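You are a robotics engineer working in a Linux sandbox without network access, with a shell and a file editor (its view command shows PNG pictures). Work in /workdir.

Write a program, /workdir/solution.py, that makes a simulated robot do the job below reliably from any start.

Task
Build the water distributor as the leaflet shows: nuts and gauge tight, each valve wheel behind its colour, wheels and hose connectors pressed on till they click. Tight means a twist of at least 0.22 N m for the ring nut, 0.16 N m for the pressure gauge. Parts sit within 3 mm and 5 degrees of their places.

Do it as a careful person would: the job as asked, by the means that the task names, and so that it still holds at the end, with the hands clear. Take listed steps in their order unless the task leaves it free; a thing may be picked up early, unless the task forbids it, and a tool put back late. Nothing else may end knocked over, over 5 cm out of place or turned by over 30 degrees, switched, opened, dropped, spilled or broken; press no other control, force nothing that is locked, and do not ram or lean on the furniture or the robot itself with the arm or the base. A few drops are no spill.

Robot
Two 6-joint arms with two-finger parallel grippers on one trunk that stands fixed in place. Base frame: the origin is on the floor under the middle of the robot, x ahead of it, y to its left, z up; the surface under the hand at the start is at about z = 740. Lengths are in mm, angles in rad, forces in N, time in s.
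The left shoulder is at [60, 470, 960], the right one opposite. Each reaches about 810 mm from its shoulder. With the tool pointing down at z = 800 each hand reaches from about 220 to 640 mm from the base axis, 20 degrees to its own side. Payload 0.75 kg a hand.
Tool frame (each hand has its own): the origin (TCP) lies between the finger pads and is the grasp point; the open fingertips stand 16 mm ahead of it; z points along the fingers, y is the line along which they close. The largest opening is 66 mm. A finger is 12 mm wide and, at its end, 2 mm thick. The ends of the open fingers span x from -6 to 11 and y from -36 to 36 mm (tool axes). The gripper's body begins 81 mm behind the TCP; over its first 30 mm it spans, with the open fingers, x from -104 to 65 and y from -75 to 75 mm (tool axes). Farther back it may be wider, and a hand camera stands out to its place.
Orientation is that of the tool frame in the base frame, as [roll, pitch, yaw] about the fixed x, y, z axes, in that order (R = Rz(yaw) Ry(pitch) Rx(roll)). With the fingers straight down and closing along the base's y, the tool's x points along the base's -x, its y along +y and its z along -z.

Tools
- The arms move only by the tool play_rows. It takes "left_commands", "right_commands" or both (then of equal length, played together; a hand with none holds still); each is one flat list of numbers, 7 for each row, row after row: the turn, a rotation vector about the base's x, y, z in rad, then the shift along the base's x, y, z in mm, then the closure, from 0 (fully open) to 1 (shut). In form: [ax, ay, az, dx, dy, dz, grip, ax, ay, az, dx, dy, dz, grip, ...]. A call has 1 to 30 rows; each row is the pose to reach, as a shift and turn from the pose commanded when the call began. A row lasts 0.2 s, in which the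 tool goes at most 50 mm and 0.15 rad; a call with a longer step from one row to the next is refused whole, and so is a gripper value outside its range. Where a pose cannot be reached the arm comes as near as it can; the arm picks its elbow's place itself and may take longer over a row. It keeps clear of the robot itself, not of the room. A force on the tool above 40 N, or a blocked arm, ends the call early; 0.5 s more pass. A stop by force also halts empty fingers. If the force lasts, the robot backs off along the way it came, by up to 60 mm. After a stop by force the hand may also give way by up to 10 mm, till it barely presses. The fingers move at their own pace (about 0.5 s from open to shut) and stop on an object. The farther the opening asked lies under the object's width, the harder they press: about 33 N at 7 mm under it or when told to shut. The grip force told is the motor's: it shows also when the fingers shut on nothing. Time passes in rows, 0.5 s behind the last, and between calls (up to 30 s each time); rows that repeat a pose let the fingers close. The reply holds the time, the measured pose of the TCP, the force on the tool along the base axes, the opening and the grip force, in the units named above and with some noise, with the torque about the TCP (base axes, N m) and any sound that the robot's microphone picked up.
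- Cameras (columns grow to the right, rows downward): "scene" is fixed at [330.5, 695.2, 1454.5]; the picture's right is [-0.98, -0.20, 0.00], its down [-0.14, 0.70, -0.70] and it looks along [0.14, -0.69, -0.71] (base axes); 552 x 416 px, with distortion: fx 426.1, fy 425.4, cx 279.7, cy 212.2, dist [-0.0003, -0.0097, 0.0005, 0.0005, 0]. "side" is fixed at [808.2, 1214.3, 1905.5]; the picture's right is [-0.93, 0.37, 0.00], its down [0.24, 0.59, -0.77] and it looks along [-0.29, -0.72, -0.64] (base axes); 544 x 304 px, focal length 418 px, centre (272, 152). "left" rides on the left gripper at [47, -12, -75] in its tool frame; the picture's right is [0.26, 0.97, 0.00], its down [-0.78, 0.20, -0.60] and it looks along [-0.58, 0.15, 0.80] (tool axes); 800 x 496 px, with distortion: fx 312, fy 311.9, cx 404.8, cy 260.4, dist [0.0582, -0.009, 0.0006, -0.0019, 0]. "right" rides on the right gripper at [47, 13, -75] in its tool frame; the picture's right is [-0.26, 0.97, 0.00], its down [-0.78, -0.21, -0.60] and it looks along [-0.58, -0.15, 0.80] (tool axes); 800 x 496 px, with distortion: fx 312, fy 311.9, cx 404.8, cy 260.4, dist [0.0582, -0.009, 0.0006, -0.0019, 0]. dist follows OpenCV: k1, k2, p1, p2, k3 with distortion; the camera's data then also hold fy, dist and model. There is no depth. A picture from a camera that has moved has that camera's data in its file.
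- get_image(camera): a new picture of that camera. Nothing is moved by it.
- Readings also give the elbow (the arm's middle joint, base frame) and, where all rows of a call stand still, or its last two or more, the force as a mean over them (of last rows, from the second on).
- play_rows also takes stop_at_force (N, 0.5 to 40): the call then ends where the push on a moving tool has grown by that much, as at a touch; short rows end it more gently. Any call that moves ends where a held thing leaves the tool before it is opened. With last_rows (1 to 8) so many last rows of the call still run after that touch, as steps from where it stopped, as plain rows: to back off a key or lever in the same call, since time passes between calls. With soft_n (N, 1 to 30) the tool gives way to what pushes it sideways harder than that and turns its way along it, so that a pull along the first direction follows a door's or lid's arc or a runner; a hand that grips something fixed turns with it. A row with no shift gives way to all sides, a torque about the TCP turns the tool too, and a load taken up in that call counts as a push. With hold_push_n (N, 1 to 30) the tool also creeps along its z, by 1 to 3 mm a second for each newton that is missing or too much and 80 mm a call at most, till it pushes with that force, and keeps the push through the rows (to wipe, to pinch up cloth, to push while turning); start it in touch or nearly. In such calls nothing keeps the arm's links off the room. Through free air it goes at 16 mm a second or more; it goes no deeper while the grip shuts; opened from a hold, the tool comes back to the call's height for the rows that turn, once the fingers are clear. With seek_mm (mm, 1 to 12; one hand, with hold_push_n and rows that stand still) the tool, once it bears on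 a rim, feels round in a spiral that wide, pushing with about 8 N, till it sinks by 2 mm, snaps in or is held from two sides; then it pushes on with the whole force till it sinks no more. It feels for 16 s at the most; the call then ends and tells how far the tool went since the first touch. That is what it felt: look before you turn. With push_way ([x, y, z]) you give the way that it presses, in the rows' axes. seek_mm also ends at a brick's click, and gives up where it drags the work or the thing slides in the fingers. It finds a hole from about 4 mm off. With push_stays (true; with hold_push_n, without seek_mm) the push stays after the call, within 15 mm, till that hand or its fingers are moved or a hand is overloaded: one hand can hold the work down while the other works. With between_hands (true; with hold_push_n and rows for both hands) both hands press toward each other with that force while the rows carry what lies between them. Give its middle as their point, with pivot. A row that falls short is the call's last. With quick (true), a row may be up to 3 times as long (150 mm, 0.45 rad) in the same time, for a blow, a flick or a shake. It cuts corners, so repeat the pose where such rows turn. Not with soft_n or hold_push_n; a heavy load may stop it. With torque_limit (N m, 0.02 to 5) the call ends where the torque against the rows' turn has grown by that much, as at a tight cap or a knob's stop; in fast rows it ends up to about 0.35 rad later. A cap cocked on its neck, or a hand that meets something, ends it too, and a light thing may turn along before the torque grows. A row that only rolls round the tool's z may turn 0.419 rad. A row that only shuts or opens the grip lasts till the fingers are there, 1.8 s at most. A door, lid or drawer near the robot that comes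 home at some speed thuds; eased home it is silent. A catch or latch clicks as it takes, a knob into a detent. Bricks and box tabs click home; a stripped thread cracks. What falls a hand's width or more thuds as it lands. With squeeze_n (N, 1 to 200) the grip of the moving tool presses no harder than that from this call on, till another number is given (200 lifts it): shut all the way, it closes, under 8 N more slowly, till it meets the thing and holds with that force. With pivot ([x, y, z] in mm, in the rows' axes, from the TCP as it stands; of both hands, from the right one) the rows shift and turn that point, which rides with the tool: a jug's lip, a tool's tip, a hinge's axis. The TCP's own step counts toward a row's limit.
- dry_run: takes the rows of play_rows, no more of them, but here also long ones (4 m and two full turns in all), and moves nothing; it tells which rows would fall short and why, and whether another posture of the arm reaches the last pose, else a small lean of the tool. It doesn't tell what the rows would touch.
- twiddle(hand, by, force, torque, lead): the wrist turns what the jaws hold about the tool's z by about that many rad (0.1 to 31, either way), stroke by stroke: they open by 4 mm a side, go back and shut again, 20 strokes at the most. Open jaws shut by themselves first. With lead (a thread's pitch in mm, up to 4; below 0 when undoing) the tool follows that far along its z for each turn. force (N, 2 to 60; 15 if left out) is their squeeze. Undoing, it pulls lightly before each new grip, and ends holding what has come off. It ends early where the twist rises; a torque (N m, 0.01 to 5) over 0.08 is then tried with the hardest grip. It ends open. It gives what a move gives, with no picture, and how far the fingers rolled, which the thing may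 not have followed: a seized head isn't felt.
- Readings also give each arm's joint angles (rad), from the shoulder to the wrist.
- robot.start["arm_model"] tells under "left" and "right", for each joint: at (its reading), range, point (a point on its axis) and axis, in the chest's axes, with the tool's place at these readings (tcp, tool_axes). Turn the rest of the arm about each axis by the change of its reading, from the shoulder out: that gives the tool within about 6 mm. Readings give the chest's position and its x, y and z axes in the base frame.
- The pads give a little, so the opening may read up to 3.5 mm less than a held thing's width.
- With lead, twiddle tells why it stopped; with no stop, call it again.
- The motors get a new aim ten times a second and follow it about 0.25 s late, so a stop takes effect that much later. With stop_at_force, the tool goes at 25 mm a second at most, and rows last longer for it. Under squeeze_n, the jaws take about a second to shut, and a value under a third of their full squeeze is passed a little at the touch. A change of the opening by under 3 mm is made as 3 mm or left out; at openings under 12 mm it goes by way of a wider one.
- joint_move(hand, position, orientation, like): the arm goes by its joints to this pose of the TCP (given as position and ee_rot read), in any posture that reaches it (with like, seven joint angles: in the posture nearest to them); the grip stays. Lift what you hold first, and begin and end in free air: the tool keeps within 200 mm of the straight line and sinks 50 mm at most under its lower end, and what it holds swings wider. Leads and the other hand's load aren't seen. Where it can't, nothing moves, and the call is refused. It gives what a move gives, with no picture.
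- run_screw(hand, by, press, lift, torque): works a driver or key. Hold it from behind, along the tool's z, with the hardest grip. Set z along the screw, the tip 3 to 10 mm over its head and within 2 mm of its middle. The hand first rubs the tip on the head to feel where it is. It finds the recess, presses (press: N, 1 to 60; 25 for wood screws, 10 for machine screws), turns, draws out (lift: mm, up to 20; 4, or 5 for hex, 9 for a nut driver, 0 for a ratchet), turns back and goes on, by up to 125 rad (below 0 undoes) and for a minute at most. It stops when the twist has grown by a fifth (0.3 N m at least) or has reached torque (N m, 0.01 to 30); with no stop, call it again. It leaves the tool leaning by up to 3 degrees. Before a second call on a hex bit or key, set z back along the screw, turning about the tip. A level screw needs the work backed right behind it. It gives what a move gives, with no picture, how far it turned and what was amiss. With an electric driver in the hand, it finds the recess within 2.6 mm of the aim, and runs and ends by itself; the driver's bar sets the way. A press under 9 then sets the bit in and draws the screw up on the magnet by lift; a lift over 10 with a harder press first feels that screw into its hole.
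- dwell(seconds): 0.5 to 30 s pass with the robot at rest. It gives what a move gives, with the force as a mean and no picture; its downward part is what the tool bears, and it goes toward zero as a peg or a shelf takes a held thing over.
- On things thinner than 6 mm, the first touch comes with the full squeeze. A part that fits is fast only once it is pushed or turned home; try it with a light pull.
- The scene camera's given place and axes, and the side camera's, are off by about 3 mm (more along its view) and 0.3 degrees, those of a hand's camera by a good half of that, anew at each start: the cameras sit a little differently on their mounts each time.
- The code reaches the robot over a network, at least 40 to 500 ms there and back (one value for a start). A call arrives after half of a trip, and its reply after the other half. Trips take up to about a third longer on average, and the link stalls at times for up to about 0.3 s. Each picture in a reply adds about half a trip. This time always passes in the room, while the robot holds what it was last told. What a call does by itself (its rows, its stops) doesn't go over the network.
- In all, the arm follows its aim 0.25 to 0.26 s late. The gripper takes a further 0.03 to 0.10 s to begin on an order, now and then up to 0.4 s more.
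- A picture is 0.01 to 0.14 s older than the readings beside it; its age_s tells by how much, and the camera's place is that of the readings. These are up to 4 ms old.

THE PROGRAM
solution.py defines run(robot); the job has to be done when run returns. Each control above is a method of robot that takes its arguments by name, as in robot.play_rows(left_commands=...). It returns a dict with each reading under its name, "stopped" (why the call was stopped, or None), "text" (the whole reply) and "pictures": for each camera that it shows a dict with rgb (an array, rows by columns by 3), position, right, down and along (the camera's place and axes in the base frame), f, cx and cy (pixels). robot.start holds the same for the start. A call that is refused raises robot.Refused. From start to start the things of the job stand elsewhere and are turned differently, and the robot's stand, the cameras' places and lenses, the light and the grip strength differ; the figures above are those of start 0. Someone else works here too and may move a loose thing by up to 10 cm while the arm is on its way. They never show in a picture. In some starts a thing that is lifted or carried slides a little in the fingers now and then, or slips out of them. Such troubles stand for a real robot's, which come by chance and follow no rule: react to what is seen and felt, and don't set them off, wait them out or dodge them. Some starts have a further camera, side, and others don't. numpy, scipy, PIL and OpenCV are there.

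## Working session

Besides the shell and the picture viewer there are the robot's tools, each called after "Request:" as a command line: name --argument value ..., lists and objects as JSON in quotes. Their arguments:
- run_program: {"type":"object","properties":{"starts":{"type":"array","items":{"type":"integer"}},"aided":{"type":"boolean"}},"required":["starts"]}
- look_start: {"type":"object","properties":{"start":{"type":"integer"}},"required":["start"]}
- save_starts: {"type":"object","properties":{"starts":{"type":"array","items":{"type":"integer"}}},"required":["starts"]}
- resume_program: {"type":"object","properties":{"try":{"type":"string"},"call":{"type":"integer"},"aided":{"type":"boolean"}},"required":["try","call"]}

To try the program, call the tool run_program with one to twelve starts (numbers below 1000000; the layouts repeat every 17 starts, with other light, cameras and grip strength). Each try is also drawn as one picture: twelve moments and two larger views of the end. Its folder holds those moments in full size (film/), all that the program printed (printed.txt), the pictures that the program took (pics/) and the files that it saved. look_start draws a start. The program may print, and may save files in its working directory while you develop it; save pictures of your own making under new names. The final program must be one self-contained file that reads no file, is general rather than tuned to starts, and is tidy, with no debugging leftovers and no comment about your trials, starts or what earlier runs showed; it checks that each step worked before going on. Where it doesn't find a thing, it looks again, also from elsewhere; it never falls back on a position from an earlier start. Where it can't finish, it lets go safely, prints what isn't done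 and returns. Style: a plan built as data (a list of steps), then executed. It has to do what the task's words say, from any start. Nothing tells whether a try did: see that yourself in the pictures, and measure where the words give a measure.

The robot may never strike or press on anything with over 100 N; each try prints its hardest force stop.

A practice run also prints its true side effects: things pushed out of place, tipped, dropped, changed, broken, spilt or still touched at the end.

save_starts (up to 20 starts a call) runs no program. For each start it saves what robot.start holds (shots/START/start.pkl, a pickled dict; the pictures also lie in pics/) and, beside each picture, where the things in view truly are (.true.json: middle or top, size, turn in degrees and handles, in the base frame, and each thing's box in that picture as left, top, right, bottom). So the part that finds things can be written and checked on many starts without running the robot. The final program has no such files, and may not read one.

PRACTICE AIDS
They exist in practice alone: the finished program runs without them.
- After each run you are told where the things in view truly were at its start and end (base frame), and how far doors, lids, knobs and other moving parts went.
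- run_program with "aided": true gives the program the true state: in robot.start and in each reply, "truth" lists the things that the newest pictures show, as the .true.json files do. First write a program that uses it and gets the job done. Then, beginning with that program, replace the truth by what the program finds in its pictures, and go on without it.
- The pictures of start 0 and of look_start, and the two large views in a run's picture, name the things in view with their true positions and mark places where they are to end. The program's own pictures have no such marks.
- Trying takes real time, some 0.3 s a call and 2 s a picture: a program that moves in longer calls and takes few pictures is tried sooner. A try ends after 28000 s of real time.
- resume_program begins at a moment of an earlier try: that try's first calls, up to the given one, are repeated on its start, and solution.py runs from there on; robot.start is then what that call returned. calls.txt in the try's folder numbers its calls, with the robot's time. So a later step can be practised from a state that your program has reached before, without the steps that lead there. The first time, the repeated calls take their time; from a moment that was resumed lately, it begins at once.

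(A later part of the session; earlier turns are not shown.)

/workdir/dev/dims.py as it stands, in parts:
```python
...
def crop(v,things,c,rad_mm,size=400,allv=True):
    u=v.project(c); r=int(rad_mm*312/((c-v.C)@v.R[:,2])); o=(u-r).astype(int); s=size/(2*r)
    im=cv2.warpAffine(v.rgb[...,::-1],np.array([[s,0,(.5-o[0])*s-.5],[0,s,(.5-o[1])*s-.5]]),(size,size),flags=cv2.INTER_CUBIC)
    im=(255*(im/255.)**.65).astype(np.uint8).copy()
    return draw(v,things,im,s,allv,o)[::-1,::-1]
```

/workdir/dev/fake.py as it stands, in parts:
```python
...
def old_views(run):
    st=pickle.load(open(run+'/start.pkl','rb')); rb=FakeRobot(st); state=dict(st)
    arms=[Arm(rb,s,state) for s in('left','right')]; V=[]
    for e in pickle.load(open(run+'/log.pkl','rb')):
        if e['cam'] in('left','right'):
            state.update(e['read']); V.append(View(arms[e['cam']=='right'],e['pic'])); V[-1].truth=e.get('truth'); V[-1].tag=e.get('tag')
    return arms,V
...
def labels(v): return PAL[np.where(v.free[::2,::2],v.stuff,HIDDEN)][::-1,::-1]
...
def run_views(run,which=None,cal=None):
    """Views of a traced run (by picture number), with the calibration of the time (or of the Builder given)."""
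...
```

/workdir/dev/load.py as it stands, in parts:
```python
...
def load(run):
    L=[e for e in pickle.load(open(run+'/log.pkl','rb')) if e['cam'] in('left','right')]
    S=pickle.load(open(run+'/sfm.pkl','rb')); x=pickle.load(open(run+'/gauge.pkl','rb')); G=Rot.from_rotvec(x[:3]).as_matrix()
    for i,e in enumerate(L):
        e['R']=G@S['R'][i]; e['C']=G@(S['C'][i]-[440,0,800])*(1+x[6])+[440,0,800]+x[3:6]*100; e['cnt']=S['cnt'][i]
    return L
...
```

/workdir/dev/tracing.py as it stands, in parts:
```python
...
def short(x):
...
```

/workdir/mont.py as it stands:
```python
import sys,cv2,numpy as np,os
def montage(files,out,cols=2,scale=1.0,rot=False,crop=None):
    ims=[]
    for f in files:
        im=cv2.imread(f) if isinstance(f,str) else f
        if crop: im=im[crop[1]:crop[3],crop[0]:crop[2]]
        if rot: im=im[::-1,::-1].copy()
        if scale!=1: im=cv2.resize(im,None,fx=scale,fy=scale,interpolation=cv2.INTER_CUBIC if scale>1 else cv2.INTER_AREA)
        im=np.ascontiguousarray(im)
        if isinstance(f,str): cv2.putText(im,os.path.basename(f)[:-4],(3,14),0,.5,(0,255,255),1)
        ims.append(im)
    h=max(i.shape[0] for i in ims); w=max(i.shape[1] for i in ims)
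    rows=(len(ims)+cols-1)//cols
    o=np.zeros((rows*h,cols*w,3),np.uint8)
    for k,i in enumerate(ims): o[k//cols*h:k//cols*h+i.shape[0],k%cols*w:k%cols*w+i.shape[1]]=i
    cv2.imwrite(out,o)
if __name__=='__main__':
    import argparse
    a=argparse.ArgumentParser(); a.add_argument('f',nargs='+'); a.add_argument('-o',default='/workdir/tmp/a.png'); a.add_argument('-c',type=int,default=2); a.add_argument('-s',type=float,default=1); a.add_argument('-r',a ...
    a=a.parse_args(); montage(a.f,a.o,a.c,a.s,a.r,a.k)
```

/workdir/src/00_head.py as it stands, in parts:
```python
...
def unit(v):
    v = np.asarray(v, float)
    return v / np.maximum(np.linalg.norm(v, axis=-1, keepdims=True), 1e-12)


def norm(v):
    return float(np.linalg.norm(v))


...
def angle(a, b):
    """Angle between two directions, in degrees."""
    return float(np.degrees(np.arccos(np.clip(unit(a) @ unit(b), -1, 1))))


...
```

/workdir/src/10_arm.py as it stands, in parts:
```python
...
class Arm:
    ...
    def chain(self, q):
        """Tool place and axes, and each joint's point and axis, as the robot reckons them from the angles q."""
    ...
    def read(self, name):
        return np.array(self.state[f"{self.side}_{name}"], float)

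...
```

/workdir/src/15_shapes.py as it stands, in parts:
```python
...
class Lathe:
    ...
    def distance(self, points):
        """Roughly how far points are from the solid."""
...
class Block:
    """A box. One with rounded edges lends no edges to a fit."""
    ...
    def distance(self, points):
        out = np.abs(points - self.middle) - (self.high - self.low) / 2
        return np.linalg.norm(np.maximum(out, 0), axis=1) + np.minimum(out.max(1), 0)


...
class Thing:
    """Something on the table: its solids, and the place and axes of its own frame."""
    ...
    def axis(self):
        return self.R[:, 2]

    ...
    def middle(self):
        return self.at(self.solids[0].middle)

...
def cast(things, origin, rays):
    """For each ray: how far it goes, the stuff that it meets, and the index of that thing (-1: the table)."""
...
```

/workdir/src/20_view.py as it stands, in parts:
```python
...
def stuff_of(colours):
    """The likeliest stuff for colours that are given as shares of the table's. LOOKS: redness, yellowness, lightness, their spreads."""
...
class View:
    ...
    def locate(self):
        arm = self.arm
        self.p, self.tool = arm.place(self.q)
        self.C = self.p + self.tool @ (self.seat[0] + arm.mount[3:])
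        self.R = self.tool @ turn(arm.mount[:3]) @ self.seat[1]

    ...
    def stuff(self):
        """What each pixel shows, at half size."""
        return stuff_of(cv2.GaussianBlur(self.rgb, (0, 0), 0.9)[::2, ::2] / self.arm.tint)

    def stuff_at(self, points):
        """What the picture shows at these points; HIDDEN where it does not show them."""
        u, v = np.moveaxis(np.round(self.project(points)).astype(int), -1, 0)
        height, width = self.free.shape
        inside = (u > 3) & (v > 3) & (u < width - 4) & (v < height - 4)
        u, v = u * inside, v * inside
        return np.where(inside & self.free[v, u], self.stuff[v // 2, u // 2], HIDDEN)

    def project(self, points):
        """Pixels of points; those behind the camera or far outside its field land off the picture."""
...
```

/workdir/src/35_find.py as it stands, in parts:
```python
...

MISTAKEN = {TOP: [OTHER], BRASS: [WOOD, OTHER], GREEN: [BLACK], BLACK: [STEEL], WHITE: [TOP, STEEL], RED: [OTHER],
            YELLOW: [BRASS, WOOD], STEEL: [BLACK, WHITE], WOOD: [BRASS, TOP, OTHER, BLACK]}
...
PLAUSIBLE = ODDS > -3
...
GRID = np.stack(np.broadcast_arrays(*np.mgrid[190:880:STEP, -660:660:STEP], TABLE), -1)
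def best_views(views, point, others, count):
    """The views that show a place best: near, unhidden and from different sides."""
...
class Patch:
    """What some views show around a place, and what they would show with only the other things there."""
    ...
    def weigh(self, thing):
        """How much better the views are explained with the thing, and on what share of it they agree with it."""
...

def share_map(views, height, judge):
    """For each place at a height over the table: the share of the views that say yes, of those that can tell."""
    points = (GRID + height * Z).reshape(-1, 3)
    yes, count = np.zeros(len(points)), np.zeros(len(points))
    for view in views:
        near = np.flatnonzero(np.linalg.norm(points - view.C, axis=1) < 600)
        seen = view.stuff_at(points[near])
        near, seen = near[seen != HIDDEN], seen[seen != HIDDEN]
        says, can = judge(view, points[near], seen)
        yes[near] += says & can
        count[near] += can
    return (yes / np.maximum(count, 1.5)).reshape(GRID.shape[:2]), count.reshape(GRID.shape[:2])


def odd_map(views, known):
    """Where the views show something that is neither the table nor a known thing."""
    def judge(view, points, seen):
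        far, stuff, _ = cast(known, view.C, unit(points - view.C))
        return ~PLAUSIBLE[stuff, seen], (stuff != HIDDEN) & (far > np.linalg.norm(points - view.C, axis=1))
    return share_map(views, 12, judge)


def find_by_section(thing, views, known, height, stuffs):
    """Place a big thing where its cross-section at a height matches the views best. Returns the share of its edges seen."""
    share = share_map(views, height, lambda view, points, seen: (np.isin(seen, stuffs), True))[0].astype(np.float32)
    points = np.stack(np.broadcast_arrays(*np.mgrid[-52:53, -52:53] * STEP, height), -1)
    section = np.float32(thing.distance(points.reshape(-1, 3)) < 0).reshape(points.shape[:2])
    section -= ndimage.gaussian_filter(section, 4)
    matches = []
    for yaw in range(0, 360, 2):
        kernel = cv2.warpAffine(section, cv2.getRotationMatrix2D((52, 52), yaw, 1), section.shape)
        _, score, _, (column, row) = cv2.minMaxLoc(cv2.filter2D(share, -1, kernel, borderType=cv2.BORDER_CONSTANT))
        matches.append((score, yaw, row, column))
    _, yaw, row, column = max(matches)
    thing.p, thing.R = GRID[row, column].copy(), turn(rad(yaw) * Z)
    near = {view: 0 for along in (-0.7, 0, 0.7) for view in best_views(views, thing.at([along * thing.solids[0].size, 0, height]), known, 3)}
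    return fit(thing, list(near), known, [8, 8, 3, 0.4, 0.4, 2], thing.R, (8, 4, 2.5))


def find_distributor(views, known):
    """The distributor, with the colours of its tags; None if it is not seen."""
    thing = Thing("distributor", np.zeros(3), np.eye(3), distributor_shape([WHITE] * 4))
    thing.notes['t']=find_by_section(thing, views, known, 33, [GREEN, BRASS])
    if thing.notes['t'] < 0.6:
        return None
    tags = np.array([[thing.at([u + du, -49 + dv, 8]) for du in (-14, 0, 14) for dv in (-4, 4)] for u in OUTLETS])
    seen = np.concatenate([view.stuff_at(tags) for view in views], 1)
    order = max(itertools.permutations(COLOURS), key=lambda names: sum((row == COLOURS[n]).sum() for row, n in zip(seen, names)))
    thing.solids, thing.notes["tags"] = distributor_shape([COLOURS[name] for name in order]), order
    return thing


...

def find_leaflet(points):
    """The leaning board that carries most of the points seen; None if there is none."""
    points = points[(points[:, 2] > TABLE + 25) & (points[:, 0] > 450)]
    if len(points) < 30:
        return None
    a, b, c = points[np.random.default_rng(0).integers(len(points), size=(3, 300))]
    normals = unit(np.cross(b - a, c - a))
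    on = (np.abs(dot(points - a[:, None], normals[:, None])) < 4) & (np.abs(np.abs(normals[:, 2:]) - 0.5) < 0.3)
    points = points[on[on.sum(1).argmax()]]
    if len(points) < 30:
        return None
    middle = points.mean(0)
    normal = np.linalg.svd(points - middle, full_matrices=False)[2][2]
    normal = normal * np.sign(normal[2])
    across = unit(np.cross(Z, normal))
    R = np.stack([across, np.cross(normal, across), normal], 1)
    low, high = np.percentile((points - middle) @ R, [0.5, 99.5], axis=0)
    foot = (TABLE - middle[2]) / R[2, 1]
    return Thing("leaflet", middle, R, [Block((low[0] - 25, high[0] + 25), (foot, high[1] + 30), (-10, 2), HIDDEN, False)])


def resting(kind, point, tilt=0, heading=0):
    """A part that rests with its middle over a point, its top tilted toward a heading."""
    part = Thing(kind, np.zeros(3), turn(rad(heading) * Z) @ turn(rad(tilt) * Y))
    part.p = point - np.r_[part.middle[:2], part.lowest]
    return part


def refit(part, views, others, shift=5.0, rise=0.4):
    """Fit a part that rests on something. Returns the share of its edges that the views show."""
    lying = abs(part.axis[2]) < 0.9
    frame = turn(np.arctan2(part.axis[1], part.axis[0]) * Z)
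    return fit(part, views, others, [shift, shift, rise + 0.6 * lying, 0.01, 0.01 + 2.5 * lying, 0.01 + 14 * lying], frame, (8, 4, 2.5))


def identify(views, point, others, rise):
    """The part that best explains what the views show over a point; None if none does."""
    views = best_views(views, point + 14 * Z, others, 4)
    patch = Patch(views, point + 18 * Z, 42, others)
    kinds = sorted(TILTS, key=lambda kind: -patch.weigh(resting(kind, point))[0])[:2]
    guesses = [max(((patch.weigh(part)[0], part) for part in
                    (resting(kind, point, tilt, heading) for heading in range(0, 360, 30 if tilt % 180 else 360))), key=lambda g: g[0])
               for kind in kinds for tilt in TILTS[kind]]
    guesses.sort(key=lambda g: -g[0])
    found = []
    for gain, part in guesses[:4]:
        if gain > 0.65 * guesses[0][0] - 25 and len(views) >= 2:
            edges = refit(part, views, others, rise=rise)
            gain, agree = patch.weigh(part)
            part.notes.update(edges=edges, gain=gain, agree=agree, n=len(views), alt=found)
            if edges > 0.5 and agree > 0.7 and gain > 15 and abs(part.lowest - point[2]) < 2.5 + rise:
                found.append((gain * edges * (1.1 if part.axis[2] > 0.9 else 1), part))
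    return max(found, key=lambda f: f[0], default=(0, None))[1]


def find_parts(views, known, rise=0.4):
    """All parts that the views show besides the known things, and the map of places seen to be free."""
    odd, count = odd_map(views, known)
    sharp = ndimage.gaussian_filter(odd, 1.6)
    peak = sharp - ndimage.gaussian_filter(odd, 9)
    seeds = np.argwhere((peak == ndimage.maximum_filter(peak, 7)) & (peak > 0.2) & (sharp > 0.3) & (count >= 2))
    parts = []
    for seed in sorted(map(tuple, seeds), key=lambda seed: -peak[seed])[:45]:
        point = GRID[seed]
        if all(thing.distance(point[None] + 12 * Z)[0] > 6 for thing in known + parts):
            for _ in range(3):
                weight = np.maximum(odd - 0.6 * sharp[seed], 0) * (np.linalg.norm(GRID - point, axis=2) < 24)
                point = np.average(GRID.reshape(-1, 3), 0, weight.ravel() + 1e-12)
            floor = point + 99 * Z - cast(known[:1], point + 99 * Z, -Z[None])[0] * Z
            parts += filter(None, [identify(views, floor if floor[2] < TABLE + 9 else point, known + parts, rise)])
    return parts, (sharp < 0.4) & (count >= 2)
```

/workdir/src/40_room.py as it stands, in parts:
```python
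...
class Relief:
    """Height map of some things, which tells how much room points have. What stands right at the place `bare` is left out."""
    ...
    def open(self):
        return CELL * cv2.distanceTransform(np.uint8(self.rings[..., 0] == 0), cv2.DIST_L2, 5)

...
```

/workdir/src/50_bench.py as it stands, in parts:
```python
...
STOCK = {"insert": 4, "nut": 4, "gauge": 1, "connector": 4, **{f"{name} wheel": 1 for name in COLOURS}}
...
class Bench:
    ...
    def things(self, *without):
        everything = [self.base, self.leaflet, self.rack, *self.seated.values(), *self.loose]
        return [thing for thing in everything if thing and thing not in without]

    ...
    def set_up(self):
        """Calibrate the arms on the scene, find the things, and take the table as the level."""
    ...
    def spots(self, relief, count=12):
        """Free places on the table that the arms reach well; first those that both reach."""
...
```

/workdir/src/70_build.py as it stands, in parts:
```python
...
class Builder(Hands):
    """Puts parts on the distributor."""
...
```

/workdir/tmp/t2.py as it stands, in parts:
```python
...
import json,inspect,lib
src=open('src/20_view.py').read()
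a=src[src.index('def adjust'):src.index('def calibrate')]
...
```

View /workdir/tmp/a.png

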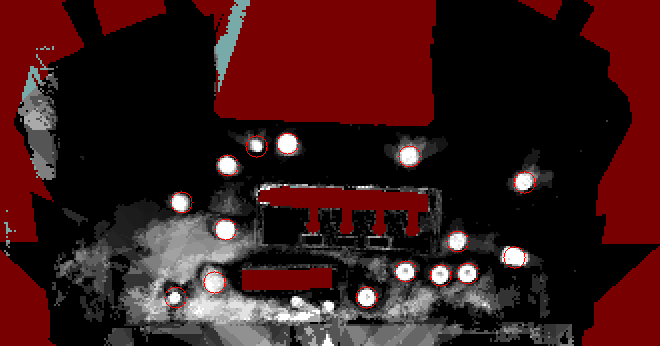

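View /workdir/tmp/b.png

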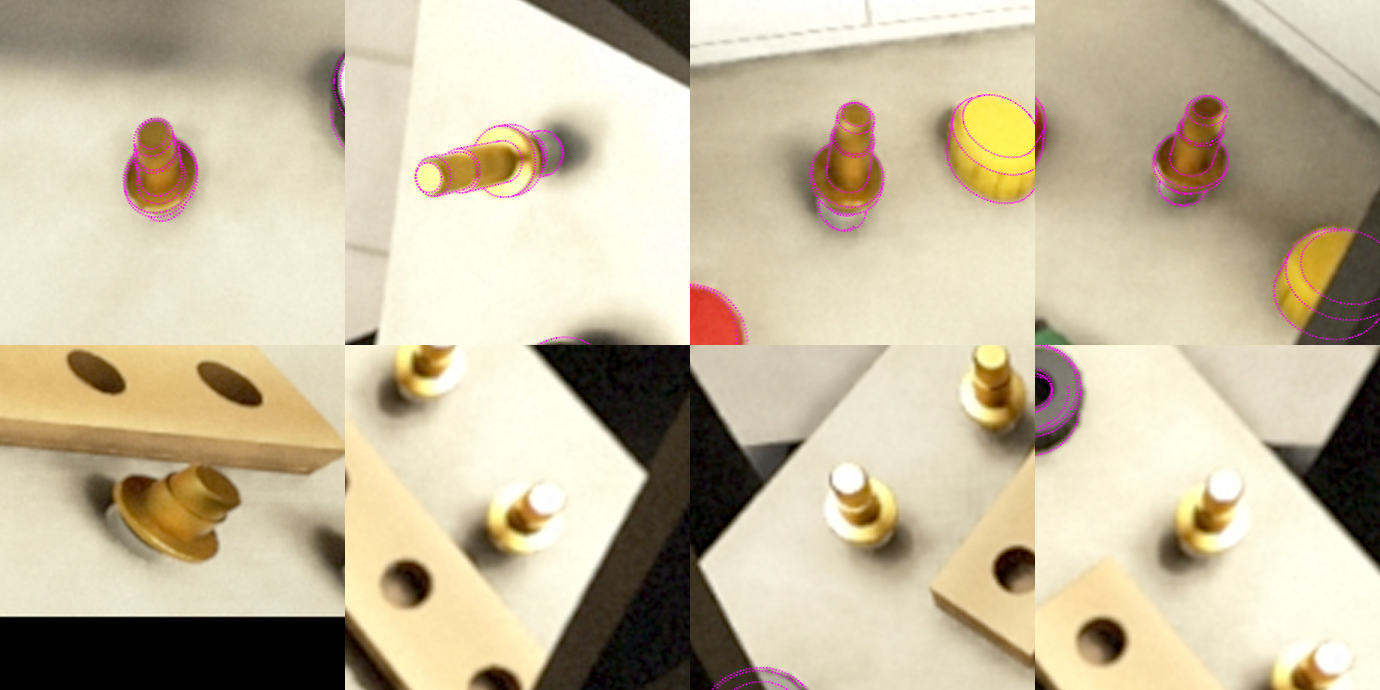

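```bash
cd /workdir && cat > tmp/x.py <<'E'
import sys; sys.path.insert(0,'/workdir/dev')
from dims import *
import tracing
B=pickle.load(open('tmp/setup_14.pkl','rb')); arms,V=run_views('031_start14',cal=B)
known=[B.base,B.leaflet,B.rack]
odd,count=odd_map(V,known)
sharp = ndimage.gaussian_filter(odd, 1.6); peak = sharp - ndimage.gaussian_filter(odd, 9)
seeds = np.argwhere((peak == ndimage.maximum_filter(peak, 7)) & (peak > 0.1) & (sharp > 0.3) & (count >= 2))
print([(tuple(GRID[tuple(s)][:2].astype(int).tolist()),round(peak[tuple(s)],2)) for s in seeds])
for pt in((276,66),(266,3)):
    p=identify(V,np.r_[pt,740.],known,.4); print(p and (tracing.short(p),{k:v for k,v in p.notes.items() if k in('edges','gain','agree')}))
    vs=best_views(V,np.r_[pt,754.],known,4); P=Patch(vs,np.r_[pt,758.],42,known); t=resting('insert',np.r_[pt,740.]); print(refit(t,vs,known),P.weigh(t),t.p,[v.n for v in vs])
montage([x for v in vs for x in (cv2.resize(v.rgb[::-1,::-1,::-1],None,fx=.5,fy=.5),labels(v))],'tmp/a.png',4)
B=pickle.load(open('tmp/setup_16.pkl','rb')); arms,V=run_views('031_start16',cal=B)
ims=[]
for g in B.loose:
    if g.kind=='gauge':
        print(tracing.short(g),{k:v for k,v in g.notes.items() if k in('edges','gain','agree','n')})
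        ims+=[crop(v,[g],g.middle,80,345) for v in best_views(V,g.middle,B.things(g),4)]
montage(ims,'tmp/b.png',4)
E
python3 tmp/x.py
```

```text
[((190, -480), np.float64(0.23)), ((190, -80), np.float64(0.16)), ((190, 4), np.float64(0.45)), ((190, 32), np.float64(0.14)), ((190, 128), np.float64(0.17)), ((194, -200), np.float64(0.16)), ((210, -60), np.float64(0.11)), ((214, -412), np.float64(0.21)), ((218, -364), np.float64(0.25)), ((222, -252), np.float64(0.19)), ((250, -32), np.float64(0.19)), ((250, 52), np.float64(0.46)), ((250, 92), np.float64(0.44)), ((258, -132), np.float64(0.26)), ((258, 260), np.float64(0.37)), ((258, 352), np.float64(0.32)), ((262, 124), np.float64(0.32)), ((262, 164), np.float64(0.35)), ((266, 0), np.float64(0.5)), ((274, -312), np.float64(0.34)), ((278, 64), np.float64(0.47)), ((282, -192), np.float64(0.28)), ((282, 308), np.float64(0.35)), ((286, -72), np.float64(0.64)), ((290, 388), np.float64(0.21)), ((310, 344), np.float64(0.18)), ((314, 232), np.float64(0.41)), ((326, -220), np.float64(0.57)), ((330, -276), np.float64(0.58)), ((334, -148), np.float64(0.62)), ((334, 328), np.float64(0.18)), ((346, 528), np.float64(0.24)), ((350, -92), np.float64(0.21)), ((350, 288), np.float64(0.16)), ((366, -376), np.float64(0.77)), ((366, 456), np.float64(0.18)), ((366, 496), np.float64(0.26)), ((370, 204), np.float64(0.26)), ((370, 320), np.float64(0.11)), ((394, 164), np.float64(0.19)), ((398, -256), np.float64(0.72)), ((410, 356), np.float64(0.15)), ((422, 204), np.float64(0.59)), ((426, 292), np.float64(0.17)), ((470, 200), np.float64(0.11)), ((474, 300), np.float64(0.72)), ((506, -72), np.float64(0.27)), ((506, 124), np.float64(0.37)), ((518, -388), np.float64(0.79)), ((534, 568), np.float64(0.35)), ((550, 204), np.float64(0.81)), ((570, -160), np.float64(0.77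)), ((590, 144), np.float64(0.67)), ((594, 80), np.float64(0.8)), ((634, 588), np.float64(0.38))]
('insert[276.1  65.7 740.1] t0', {'edges': 0.9212598425196851, 'gain': np.float64(115.73091435412084), 'agree': 0.7647058823529411})
0.9212598425196851 (np.float64(115.73091435412084), 0.7647058823529411) [276.1   65.67 740.12] [0, 7, 22, 9]
None
0.978494623655914 (np.float64(66.61684691255839), 0.6149425287356322) [266.02   2.19 740.02] [22, 7, 25, 4]
gauge[321.4 265.9 740.1] t0 {'edges': 0.9225589225589226, 'gain': np.float64(349.4820170267269), 'agree': 0.8682432432432432, 'n': 4}
gauge[755.  263.  749.7] t50 {'edges': 0.8623853211009175, 'gain': np.float64(252.43897226276266), 'agree': 0.841743119266055, 'n': 4}
```

View /workdir/tmp/a.png

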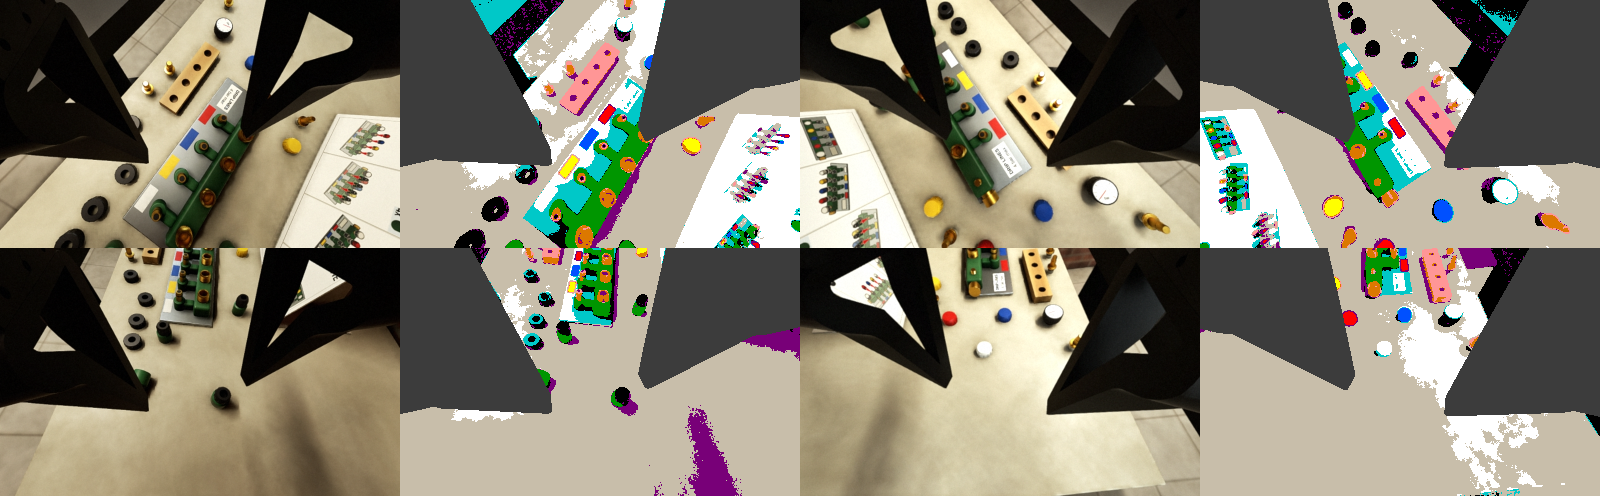

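View /workdir/tmp/b.png

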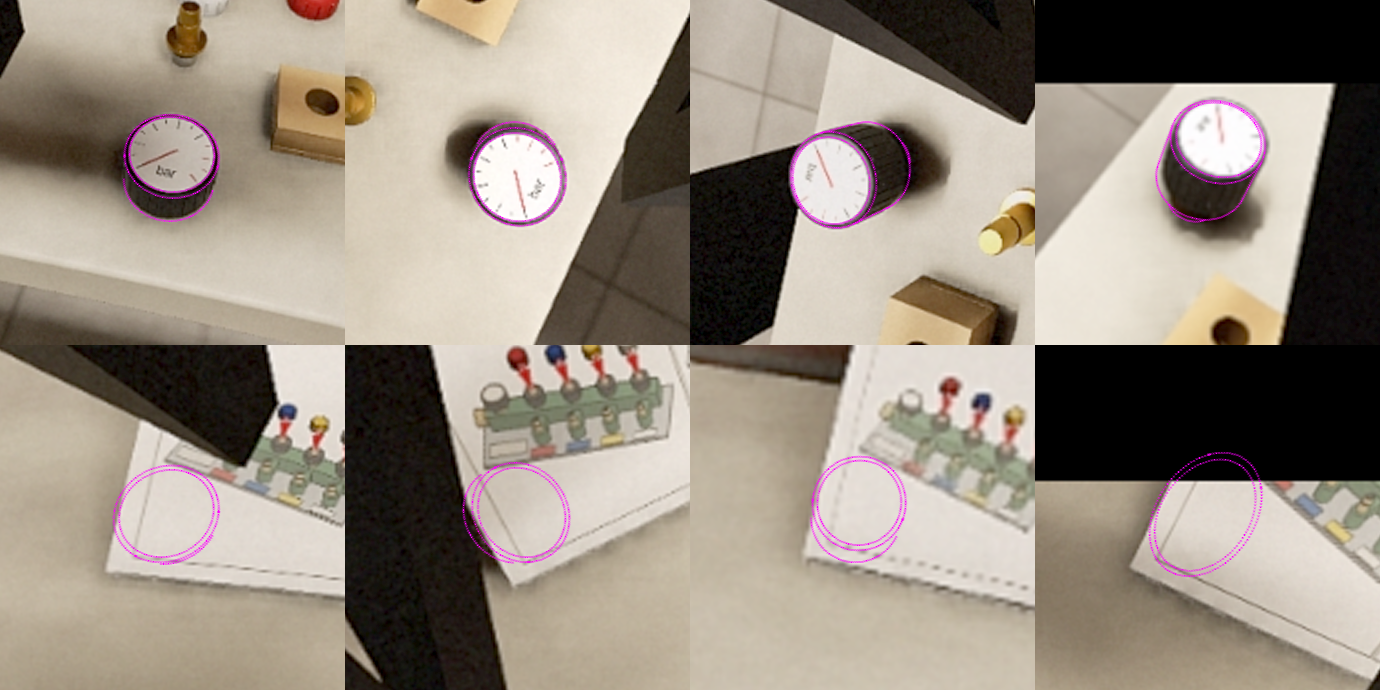

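```bash
cd /workdir && cat > tmp/x.py <<'E'
import sys; sys.path.insert(0,'/workdir/dev')
from dims import *
import tracing
ims=[]
for s in range(17):
    B=pickle.load(open(f'tmp/setup_{s}.pkl','rb')); L=B.leaflet; b=L.solids[0]
    print(s,L.p,b.low,b.high,b.high-b.low,L.R[:,2])
    if s in(1,6,9,14,16,12):
        arms,V=run_views(f'031_start{s}',cal=B)
        P=np.stack(np.broadcast_arrays(*np.mgrid[-330:330:2,b.low[1]-20:b.low[1]+380:2],0),-1)@L.R.T+L.p
        S=np.array([v.stuff_at(P) for v in V]); n=(S!=HIDDEN).sum(0); im=np.uint8(255*((S==WHITE)).sum(0)/np.maximum(n,1)); im=cv2.cvtColor(im,cv2.COLOR_GRAY2BGR); im[n==0,2]=128
        cv2.rectangle(im,(10,int((b.low[0]+330)/2)),(int(10+(b.high[1]-b.low[1])/2),int((b.high[0]+330)/2)),(0,255,0)); ims.append(cv2.resize(im.transpose(1,0,2)[::-1].copy(),None,fx=1.5,fy=1.5))
montage(ims,'tmp/a.png',3)
E
python3 tmp/x.py
```

```text
0 [701.15  28.45 866.92] [-234.63 -146.47  -10.  ] [194.61 185.7    2.  ] [429.24 332.17  12.  ] [-0.84  0.19  0.5 ]
1 [748.65  39.04 874.05] [-229.14 -151.09  -10.  ] [205.58 178.19   2.  ] [434.72 329.28  12.  ] [-0.87 -0.06  0.5 ]
2 [766.02   5.09 877.5 ] [-217.04 -161.96  -10.  ] [221.82 172.51   2.  ] [438.86 334.47  12.  ] [-0.86 -0.12  0.5 ]
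3 [714.07 -26.65 878.28] [-200.44 -157.49  -10.  ] [241.02 172.04   2.  ] [441.47 329.53  12.  ] [-0.86 -0.09  0.5 ]
4 [784.21  33.57 876.07] [-251.47 -160.94  -10.  ] [188.24 175.01   2.  ] [439.71 335.95  12.  ] [-0.87  0.02  0.5 ]
5 [684.12  73.58 865.97] [-238.03 -145.94  -10.  ] [200.2  185.96   2.  ] [438.23 331.9   12.  ] [-0.87 -0.03  0.5 ]
6 [788.28 -25.03 880.14] [-223.79 -155.83  -10.  ] [222.73 171.23   2.  ] [446.51 327.06  12.  ] [-0.85  0.15  0.5 ]
7 [712.94 -28.07 874.3 ] [-252.6 -152.5  -10. ] [241.25 176.81   2.  ] [493.85 329.31  12.  ] [-0.86  0.04  0.5 ]
8 [761.01   1.97 877.15] [-208.45 -159.34  -10.  ] [226.32 173.21   2.  ] [434.77 332.56  12.  ] [-0.87 -0.03  0.5 ]
9 [742.8   63.69 863.9 ] [-235.78 -141.72  -10.  ] [188.99 188.43   2.  ] [424.77 330.15  12.  ] [-0.87 -0.01  0.5 ]
10 [775.47 -53.36 887.95] [-171.39 -172.24  -10.  ] [262.52 161.31   2.  ] [433.91 333.54  12.  ] [-0.86  0.09  0.5 ]
11 [718.43  43.79 870.21] [-227.22 -152.07  -10.  ] [205.89 181.39   2.  ] [433.11 333.46  12.  ] [-0.87  0.05  0.5 ]
12 [772.93 -38.18 891.16] [-159.2  -171.94  -10.  ] [282.78 156.53   2.  ] [441.98 328.47  12.  ] [-0.86 -0.04  0.5 ]
13 [711.48  84.73 858.69] [-256.45 -134.18  -10.  ] [182.91 194.78   2.  ] [439.36 328.96  12.  ] [-0.87 -0.04  0.5 ]
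14 [721.33   7.67 872.69] [-218.24 -155.4   -10.  ] [221.13 178.85   2.  ] [439.36 334.25  12.  ] [-0.87  0.04  0.5 ]
15 [744.68   1.1  879.43] [-224.63 -161.46  -10.  ] [184.36 171.87   2.  ] [409.   333.34  12.  ] [-0.86  0.07  0.5 ]
16 [766.87  30.1  887.56] [-211.37 -174.    -10.  ] [185.05 162.24   2.  ] [396.41 336.24  12.  ] [-0.86  0.12  0.5 ]
```

View /workdir/tmp/a.png

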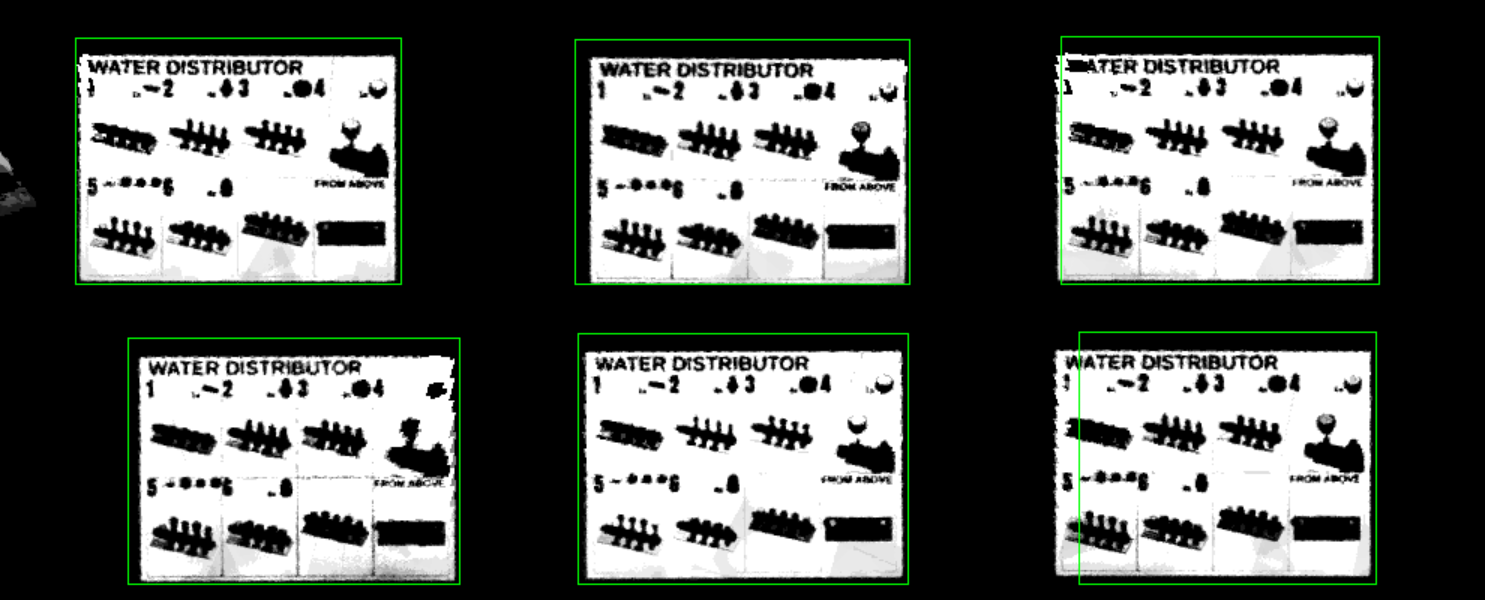

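```bash
cd /workdir && python3 - <<'E'
import re
p='src/35_find.py'; s=open(p).read()
s=s.replace('''def find_leaflet(points):
    """The leaning board that carries most of the points seen; None if there is none."""''','''def find_leaflet(points, views):
    """The leaning white board that carries most of the points seen; None if there is none."""''')
s=s.replace('''    low, high = np.percentile((points - middle) @ R, [0.5, 99.5], axis=0)
    foot = (TABLE - middle[2]) / R[2, 1]
    return Thing("leaflet", middle, R, [Block((low[0] - 25, high[0] + 25), (foot, high[1] + 30), (-10, 2), HIDDEN, False)])''','''    foot = middle + (TABLE - middle[2]) / R[2, 1] * R[:, 1]
    sheet = np.stack(np.broadcast_arrays(*np.mgrid[-360:360:4, 10:300:6], 0), -1) @ R.T + foot
    seen = np.array([view.stuff_at(sheet) for view in views])
    white = (seen == WHITE).sum((0, 2)) / np.maximum((seen != HIDDEN).sum((0, 2)), 1)
    centre = 4 * np.convolve(white, np.ones(106), "same").argmax() - 362
    return Thing("leaflet", foot + centre * across, R, [Block((-219, 219), (-4, 315), (-10, 2), HIDDEN, False)])''')
s=s.replace('''    thing.notes['t']=find_by_section(thing, views, known, 33, [GREEN, BRASS])
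    if thing.notes['t'] < 0.6:''','''    if find_by_section(thing, views, known, 33, [GREEN, BRASS]) < 0.6:''')
s=s.replace("BRASS: [WOOD, OTHER]","BRASS: [WOOD, OTHER, YELLOW]")
s=s.replace("edges > 0.5 and agree > 0.7 and gain","edges > 0.5 and agree > min(0.7, 1.45 - edges) and gain")
s=s.replace('''    for seed in sorted(map(tuple, seeds), key=lambda seed: -peak[seed])[:45]:''','''    for seed in sorted(map(tuple, seeds), key=lambda seed: -peak[seed])[:50]:''')
s=s.replace('''            for _ in range(3):
                weight = np.maximum(odd - 0.6 * sharp[seed], 0) * (np.linalg.norm(GRID - point, axis=2) < 24)
                point = np.average(GRID.reshape(-1, 3), 0, weight.ravel() + 1e-12)
''','''            blob = ndimage.label(sharp > 0.75 * sharp[seed])[0]
            for _ in range(3):
                weight = (blob == blob[seed]) * (np.linalg.norm(GRID - point, axis=2) < 24) * np.maximum(odd - 0.6 * sharp[seed], 0)
                point = np.average(GRID.reshape(-1, 3), 0, weight.ravel() + 1e-12)
''')
open(p,'w').write(s)
p='src/20_view.py'; s=open(p).read()
s=s.replace('''        """What each pixel shows, at half size."""
        return stuff_of(cv2.GaussianBlur(self.rgb, (0, 0), 0.9)[::2, ::2] / self.arm.tint)
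''','''        """What each pixel shows, at half size."""
        return stuff_of(cv2.GaussianBlur(self.rgb, (0, 0), 0.9)[::2, ::2] / self.arm.tint)
''')
open(p,'w').write(s)
p='src/50_bench.py'; s=open(p).read()
s=s.replace("find_leaflet(points)","find_leaflet(points, views)")
open(p,'w').write(s)
E
cat > dev/mksetup.py <<'E'
import sys; sys.path.insert(0,'/workdir/dev')
import tracing,lib
from tracing import *
from fake import old_views,FakeRobot,run_views
from collections import Counter
for s in (map(int,sys.argv[1:]) if sys.argv[1:] else range(17)):
    run=glob.glob(f'/workdir/runs/031_start{s}')
    if run: arms,V=run_views(f'031_start{s}')
    else: arms,V=old_views((glob.glob(f'/workdir/runs/030_start{s}')or glob.glob(f'/workdir/runs/029_start{s}'))[0])
    cache=f'/workdir/tmp/cal_{s}.pkl'
    def cal(arms,V,old=calibrate):
        if not os.path.exists(cache): pts=old(arms,V); pickle.dump((pts,[(a.offsets,a.mount) for a in arms]),open(cache,'wb'))
        pts,C=pickle.load(open(cache,'rb'))
        for a,c in zip(arms,C): a.offsets,a.mount=c
        for v in V: v.locate()
        return pts
    lib.calibrate=cal
    B=Builder(arms[0].robot); B.arms=arms; B.survey=lambda:V; t=time.process_time(); B.set_up(); del B.survey
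    for a in arms: a.robot=None; a.state.pop('pictures',None)
    for p in B.loose: p.notes.pop('alt',None)
    pickle.dump(B,open(f'/workdir/tmp/setup_{s}.pkl','wb'))
    c=Counter(p.kind for p in B.loose); up=[p.lowest-740 for p in B.loose if p.axis[2]>.9]
    print(s,len(B.loose),{k:c[k] for k in STOCK if c[k]!=STOCK[k]},'rack' if B.rack else None,'tilts',[(p.kind[:3],round(angle(p.axis,Z))) for p in B.loose if p.axis[2]<.9],'mine %.2f a %.2f'%(min(p.notes['edges'] for p in B.loose),min(p.notes['agree'] for p in B.loose)),'z %.1f %.1f'%(min(up),max(up)),'stand %.2f'%angle(B.arms[0].stand[1][:,2],Z),B.base.notes['tags'][0],'spots',len(B.spots(Relief(B.things()))),np.round(B.leaflet.p-B.base.p),'%.0fs'%(time.process_time()-t),flush=True)
E
(python3 dev/mksetup.py 0 1 2 3 4 5 6 7 8 > tmp/m1.txt &  python3 dev/mksetup.py 9 10 11 12 13 14 15 16 > tmp/m2.txt; wait); cat tmp/m1.txt tmp/m2.txt
```

```text
0 17 {} rack tilts [('ins', 105), ('con', 93), ('con', 93)] mine 0.83 a 0.82 z -0.2 0.3 stand 0.11 red spots 12 [184. 140.   0.] 17s
1 17 {} rack tilts [('con', 93)] mine 0.89 a 0.80 z -0.3 0.1 stand 0.35 red spots 12 [121.  47.   3.] 20s
2 17 {} rack tilts [('con', 92), ('con', 94)] mine 0.85 a 0.83 z -0.1 0.1 stand 0.28 red spots 12 [ 177. -113.   -3.] 18s
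3 17 {} rack tilts [('con', 93)] mine 0.82 a 0.85 z -0.2 0.2 stand 0.23 red spots 12 [ 198. -103.    2.] 21s
4 17 {} rack tilts [('con', 94)] mine 0.79 a 0.78 z -0.1 0.3 stand 0.34 red spots 12 [100. -15.  -3.] 16s
5 17 {} rack tilts [] mine 0.81 a 0.82 z -0.2 0.3 stand 0.02 red spots 12 [168.  45.  -0.] 19s
6 17 {} rack tilts [] mine 0.80 a 0.85 z -0.2 0.2 stand 0.48 red spots 12 [176. -18.   5.] 17s
7 17 {} rack tilts [('con', 93)] mine 0.87 a 0.79 z -0.2 0.2 stand 0.34 red spots 12 [129. -69.   2.] 20s
8 17 {} rack tilts [('con', 93), ('con', 94)] mine 0.73 a 0.79 z -0.1 0.1 stand 0.07 red spots 12 [110.  33.  -1.] 20s
9 17 {} rack tilts [('con', 93)] mine 0.87 a 0.82 z -0.1 0.1 stand 0.17 red spots 12 [182.   2.   1.] 17s
10 17 {} rack tilts [('con', 93)] mine 0.84 a 0.78 z -0.1 0.4 stand 0.14 red spots 12 [176. -99.  -1.] 18s
11 17 {} rack tilts [('con', 93), ('con', 94)] mine 0.83 a 0.77 z -0.2 0.2 stand 0.31 red spots 12 [124.  35.  -1.] 17s
12 17 {} rack tilts [('con', 93)] mine 0.82 a 0.74 z -0.1 0.2 stand 0.37 red spots 12 [212. -24.   2.] 20s
13 17 {} rack tilts [('con', 93), ('con', 93)] mine 0.84 a 0.81 z -0.3 0.1 stand 0.40 red spots 12 [151.  58.   2.] 19s
14 15 {'insert': 2} rack tilts [('con', 93)] mine 0.89 a 0.77 z -0.1 0.4 stand 0.17 red spots 11 [198.  47.  -2.] 22s
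15 17 {} rack tilts [('ins', 105), ('con', 94)] mine 0.89 a 0.78 z -0.1 0.1 stand 0.10 red spots 12 [112.  66.  -0.] 18s
16 17 {} rack tilts [('con', 94)] mine 0.88 a 0.79 z -0.1 0.2 stand 0.21 red spots 11 [142. 105.  -3.] 18s
```

```bash
cd /workdir && cat > tmp/x.py <<'E'
import sys; sys.path.insert(0,'/workdir/dev')
from dims import *
import tracing,lib
B=pickle.load(open('tmp/setup_14.pkl','rb')); arms,V=run_views('031_start14',cal=B)
known=[B.base,B.leaflet,B.rack]
old=lib.identify
def idf(v,pt,o,r):
    p=old(v,pt,o,r)
    if pt[0]<300: print(pt,p and (tracing.short(p),{k:v for k,v in p.notes.items() if k in('edges','gain','agree')}))
    return p
lib.identify=idf
find_parts(V,known)
odd,count=odd_map(V,known)
im=cv2.resize((odd[5:45,130:200]*255).astype(np.uint8),None,fx=10,fy=10,interpolation=0)[::-1,::-1]
vs=best_views(V,np.r_[266,2,754.],known,4); t=resting('insert',np.r_[266,2,740.]); print(refit(t,vs,known),Patch(vs,np.r_[266,2,758.],42,known).weigh(t))
ims=[]
for v in vs:
    u=v.project(t.middle).astype(int); sl=np.s_[max(u[1]-40,0):u[1]+40,max(u[0]-40,0):u[0]+40]
    ims+=[cv2.resize(v.rgb[sl][...,::-1],(200,200),interpolation=0),cv2.resize(cv2.resize(labels(v)[::-1,::-1],None,fx=2,fy=2,interpolation=0)[sl],(200,200),interpolation=0)]
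montage([cv2.cvtColor(im,cv2.COLOR_GRAY2BGR),np.vstack([np.hstack(ims[:4]),np.hstack(ims[4:])])[:,:800]],'tmp/a.png',2)
E
python3 tmp/x.py
```

```text
[284.95 -74.9  740.  ] ('nut[284.7 -75.4 740. ] t0', {'edges': 0.9109947643979057, 'gain': np.float64(229.31873725405543), 'agree': 0.8468468468468469})
[265.19   1.75 740.  ] ('insert[266.    2.2 740. ] t0', {'edges': 0.967741935483871, 'gain': np.float64(66.66242730175688), 'agree': 0.5966850828729282})
[264.42  59.   740.  ] None
[194.64   3.   740.  ] None
[250.13  51.18 740.  ] None
[246.83  84.56 740.  ] None
[264.22 256.69 740.  ] None
[281.01 314.25 740.  ] ('insert[284.2 307.8 740.4] t0', {'edges': 0.9517241379310345, 'gain': np.float64(139.49912273511816), 'agree': 0.8232558139534883})
[258.8  170.51 740.  ] None
[ 278.28 -300.72  740.  ] None
[255.98 123.96 740.  ] None
[267.19 347.85 740.  ] None
[ 277.51 -184.74  740.  ] None
[ 259.33 -135.55  740.  ] None
[ 219.36 -364.22  740.  ] None
[ 192.3  -476.49  740.  ] None
[ 213.89 -411.76  740.  ] None
[280.12 373.61 740.  ] None
0.967741935483871 (np.float64(64.19986654225255), 0.6140350877192983)
```

View /workdir/tmp/a.png

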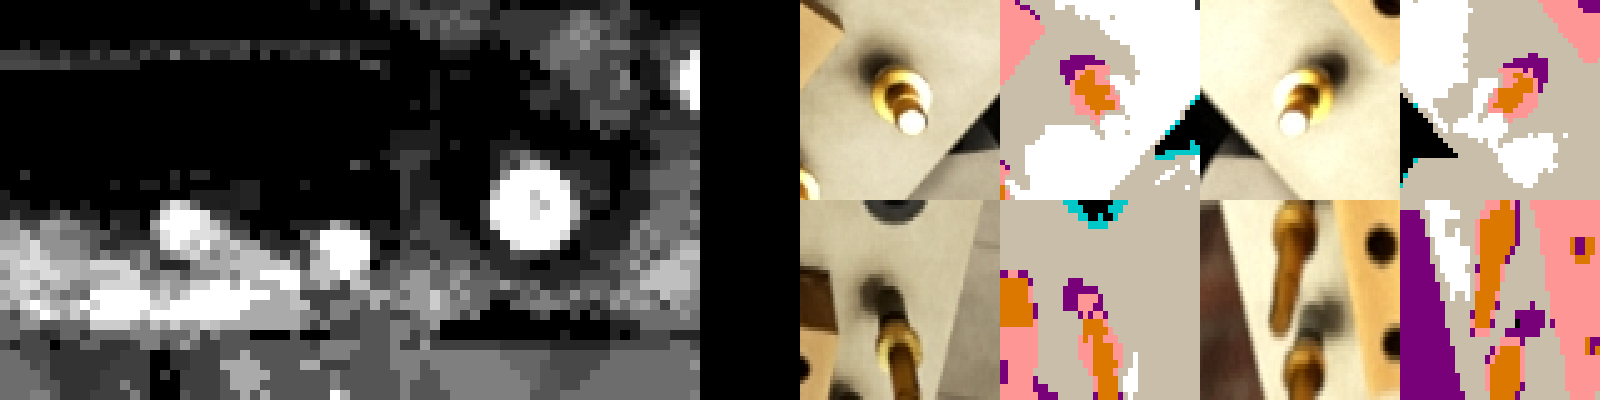

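```bash
cd /workdir && python3 - <<'E'
p='src/35_find.py'; s=open(p).read()
a=s.index('def share_map'); b=s.index('def find_by_section')
s=s[:a]+'''def share_maps(views, height, judge):
    """For each place at a height over the table and each question: the share of the views that say yes, and how many can tell."""
    points = (GRID + height * Z).reshape(-1, 3)
    votes = np.zeros((2, 2, len(points)))
    for view in views:
        near = np.flatnonzero(np.linalg.norm(points - view.C, axis=1) < 600)
        seen = view.stuff_at(points[near])
        near, seen = near[seen != HIDDEN], seen[seen != HIDDEN]
        for k, (says, can) in enumerate(judge(view, points[near], seen)):
            votes[k, 0, near] += says & can
            votes[k, 1, near] += can
    return [(yes / np.maximum(count, 1.5), count) for yes, count in votes.reshape(2, 2, *GRID.shape[:2])]


def odd_maps(views, known):
    """Where the views show something that is neither the table nor a known thing: without and with white, which may be glare."""
    def judge(view, points, seen):
        far, stuff, _ = cast(known, view.C, unit(points - view.C))
        odd, can = ~PLAUSIBLE[stuff, seen], (stuff != HIDDEN) & (far > np.linalg.norm(points - view.C, axis=1))
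        return (odd & (seen != WHITE), can), (odd, can)
    return share_maps(views, 12, judge)


'''+s[b:]
s=s.replace("share = share_map(views, height, lambda view, points, seen: (np.isin(seen, stuffs), True))[0].astype(np.float32)","share = share_maps(views, height, lambda view, points, seen: [(np.isin(seen, stuffs), True)])[0][0].astype(np.float32)")
a=s.index('def find_parts')
s=s[:a]+'''def blobs(odd, count):
    """The middles of the spots that stand out of a map, the clearest first."""
    sharp = ndimage.gaussian_filter(odd, 1.6)
    peak = sharp - ndimage.gaussian_filter(odd, 9)
    seeds = np.argwhere((peak == ndimage.maximum_filter(peak, 7)) & (peak > 0.2) & (sharp > 0.3) & (count >= 2))
    for seed in sorted(map(tuple, seeds), key=lambda seed: -peak[seed])[:35]:
        point = GRID[seed]
        for _ in range(3):
            weight = np.maximum(odd - 0.6 * sharp[seed], 0) * (np.linalg.norm(GRID - point, axis=2) < 24)
            point = np.average(GRID.reshape(-1, 3), 0, weight.ravel() + 1e-12)
        yield point


def find_parts(views, known, rise=0.4):
    """All parts that the views show besides the known things, and the map of places seen to be free."""
    maps, parts, tried = odd_maps(views, known), [], [np.zeros(3)]
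    for point in itertools.chain(*(blobs(*layer) for layer in maps)):
        if np.linalg.norm(tried - point, axis=1).min() > 5 and all(thing.distance(point[None] + 12 * Z)[0] > 6 for thing in known + parts):
            tried.append(point)
            floor = point + 99 * Z - cast(known[:1], point + 99 * Z, -Z[None])[0] * Z
            parts += filter(None, [identify(views, floor if floor[2] < TABLE + 9 else point, known + parts, rise)])
    return parts, (ndimage.gaussian_filter(maps[0][0], 1.6) < 0.4) & (maps[0][1] >= 2)
'''
s=s.replace("part.notes.update(edges=edges, gain=gain, agree=agree, n=len(views), alt=found)","part.notes.update(edges=edges, agree=agree)")
open(p,'w').write(s)
E
(python3 dev/mksetup.py 0 1 2 3 4 5 6 7 8 > tmp/m1.txt &  python3 dev/mksetup.py 9 10 11 12 13 14 15 16 > tmp/m2.txt; wait); cat tmp/m1.txt tmp/m2.txt
```

```text
0 16 {'gauge': 0} rack tilts [('ins', 105), ('con', 93), ('con', 93)] mine 0.83 a 0.81 z -0.2 0.3 stand 0.09 red spots 12 [184. 140.   0.] 10s
1 17 {} rack tilts [('con', 93)] mine 0.88 a 0.81 z -0.3 0.1 stand 0.36 red spots 12 [121.  47.   3.] 12s
2 17 {} rack tilts [('con', 93), ('con', 94)] mine 0.85 a 0.83 z -0.1 0.1 stand 0.26 red spots 12 [ 177. -113.   -3.] 10s
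3 17 {} rack tilts [('con', 94)] mine 0.81 a 0.85 z -0.2 0.2 stand 0.22 red spots 12 [ 198. -103.    2.] 13s
4 17 {} rack tilts [('con', 94)] mine 0.79 a 0.79 z -0.1 0.3 stand 0.33 red spots 12 [100. -15.  -3.] 11s
5 16 {'gauge': 0} rack tilts [] mine 0.81 a 0.81 z -0.2 0.3 stand 0.01 red spots 12 [168.  45.  -0.] 11s
6 17 {} rack tilts [] mine 0.80 a 0.84 z -0.1 0.2 stand 0.48 red spots 12 [176. -18.   5.] 10s
7 16 {'gauge': 0} rack tilts [('con', 93)] mine 0.86 a 0.79 z -0.2 0.2 stand 0.33 red spots 12 [129. -69.   2.] 11s
8 17 {} rack tilts [('con', 93), ('con', 94)] mine 0.73 a 0.79 z -0.1 0.1 stand 0.07 red spots 12 [110.  33.  -1.] 10s
9 17 {} rack tilts [('con', 93)] mine 0.87 a 0.82 z -0.1 0.2 stand 0.16 red spots 12 [182.   2.   1.] 10s
10 17 {} rack tilts [('con', 93)] mine 0.86 a 0.78 z -0.0 0.4 stand 0.18 red spots 12 [176. -99.  -1.] 9s
11 17 {} rack tilts [('con', 93), ('con', 94)] mine 0.83 a 0.77 z -0.2 0.2 stand 0.28 red spots 12 [124.  35.  -1.] 9s
12 17 {} rack tilts [('con', 93)] mine 0.82 a 0.74 z -0.1 0.2 stand 0.37 red spots 12 [212. -24.   2.] 11s
13 17 {} rack tilts [('con', 93), ('con', 93)] mine 0.84 a 0.79 z -0.3 0.1 stand 0.40 red spots 12 [151.  58.   2.] 10s
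14 17 {} rack tilts [('con', 93)] mine 0.88 a 0.63 z -0.1 0.3 stand 0.12 red spots 11 [198.  47.  -2.] 13s
15 16 {'gauge': 0} rack tilts [('ins', 105), ('con', 94)] mine 0.88 a 0.82 z -0.1 0.1 stand 0.10 red spots 12 [112.  66.  -0.] 10s
16 17 {} rack tilts [('con', 94)] mine 0.87 a 0.83 z -0.1 0.2 stand 0.22 red spots 11 [142. 105.  -3.] 10s
```

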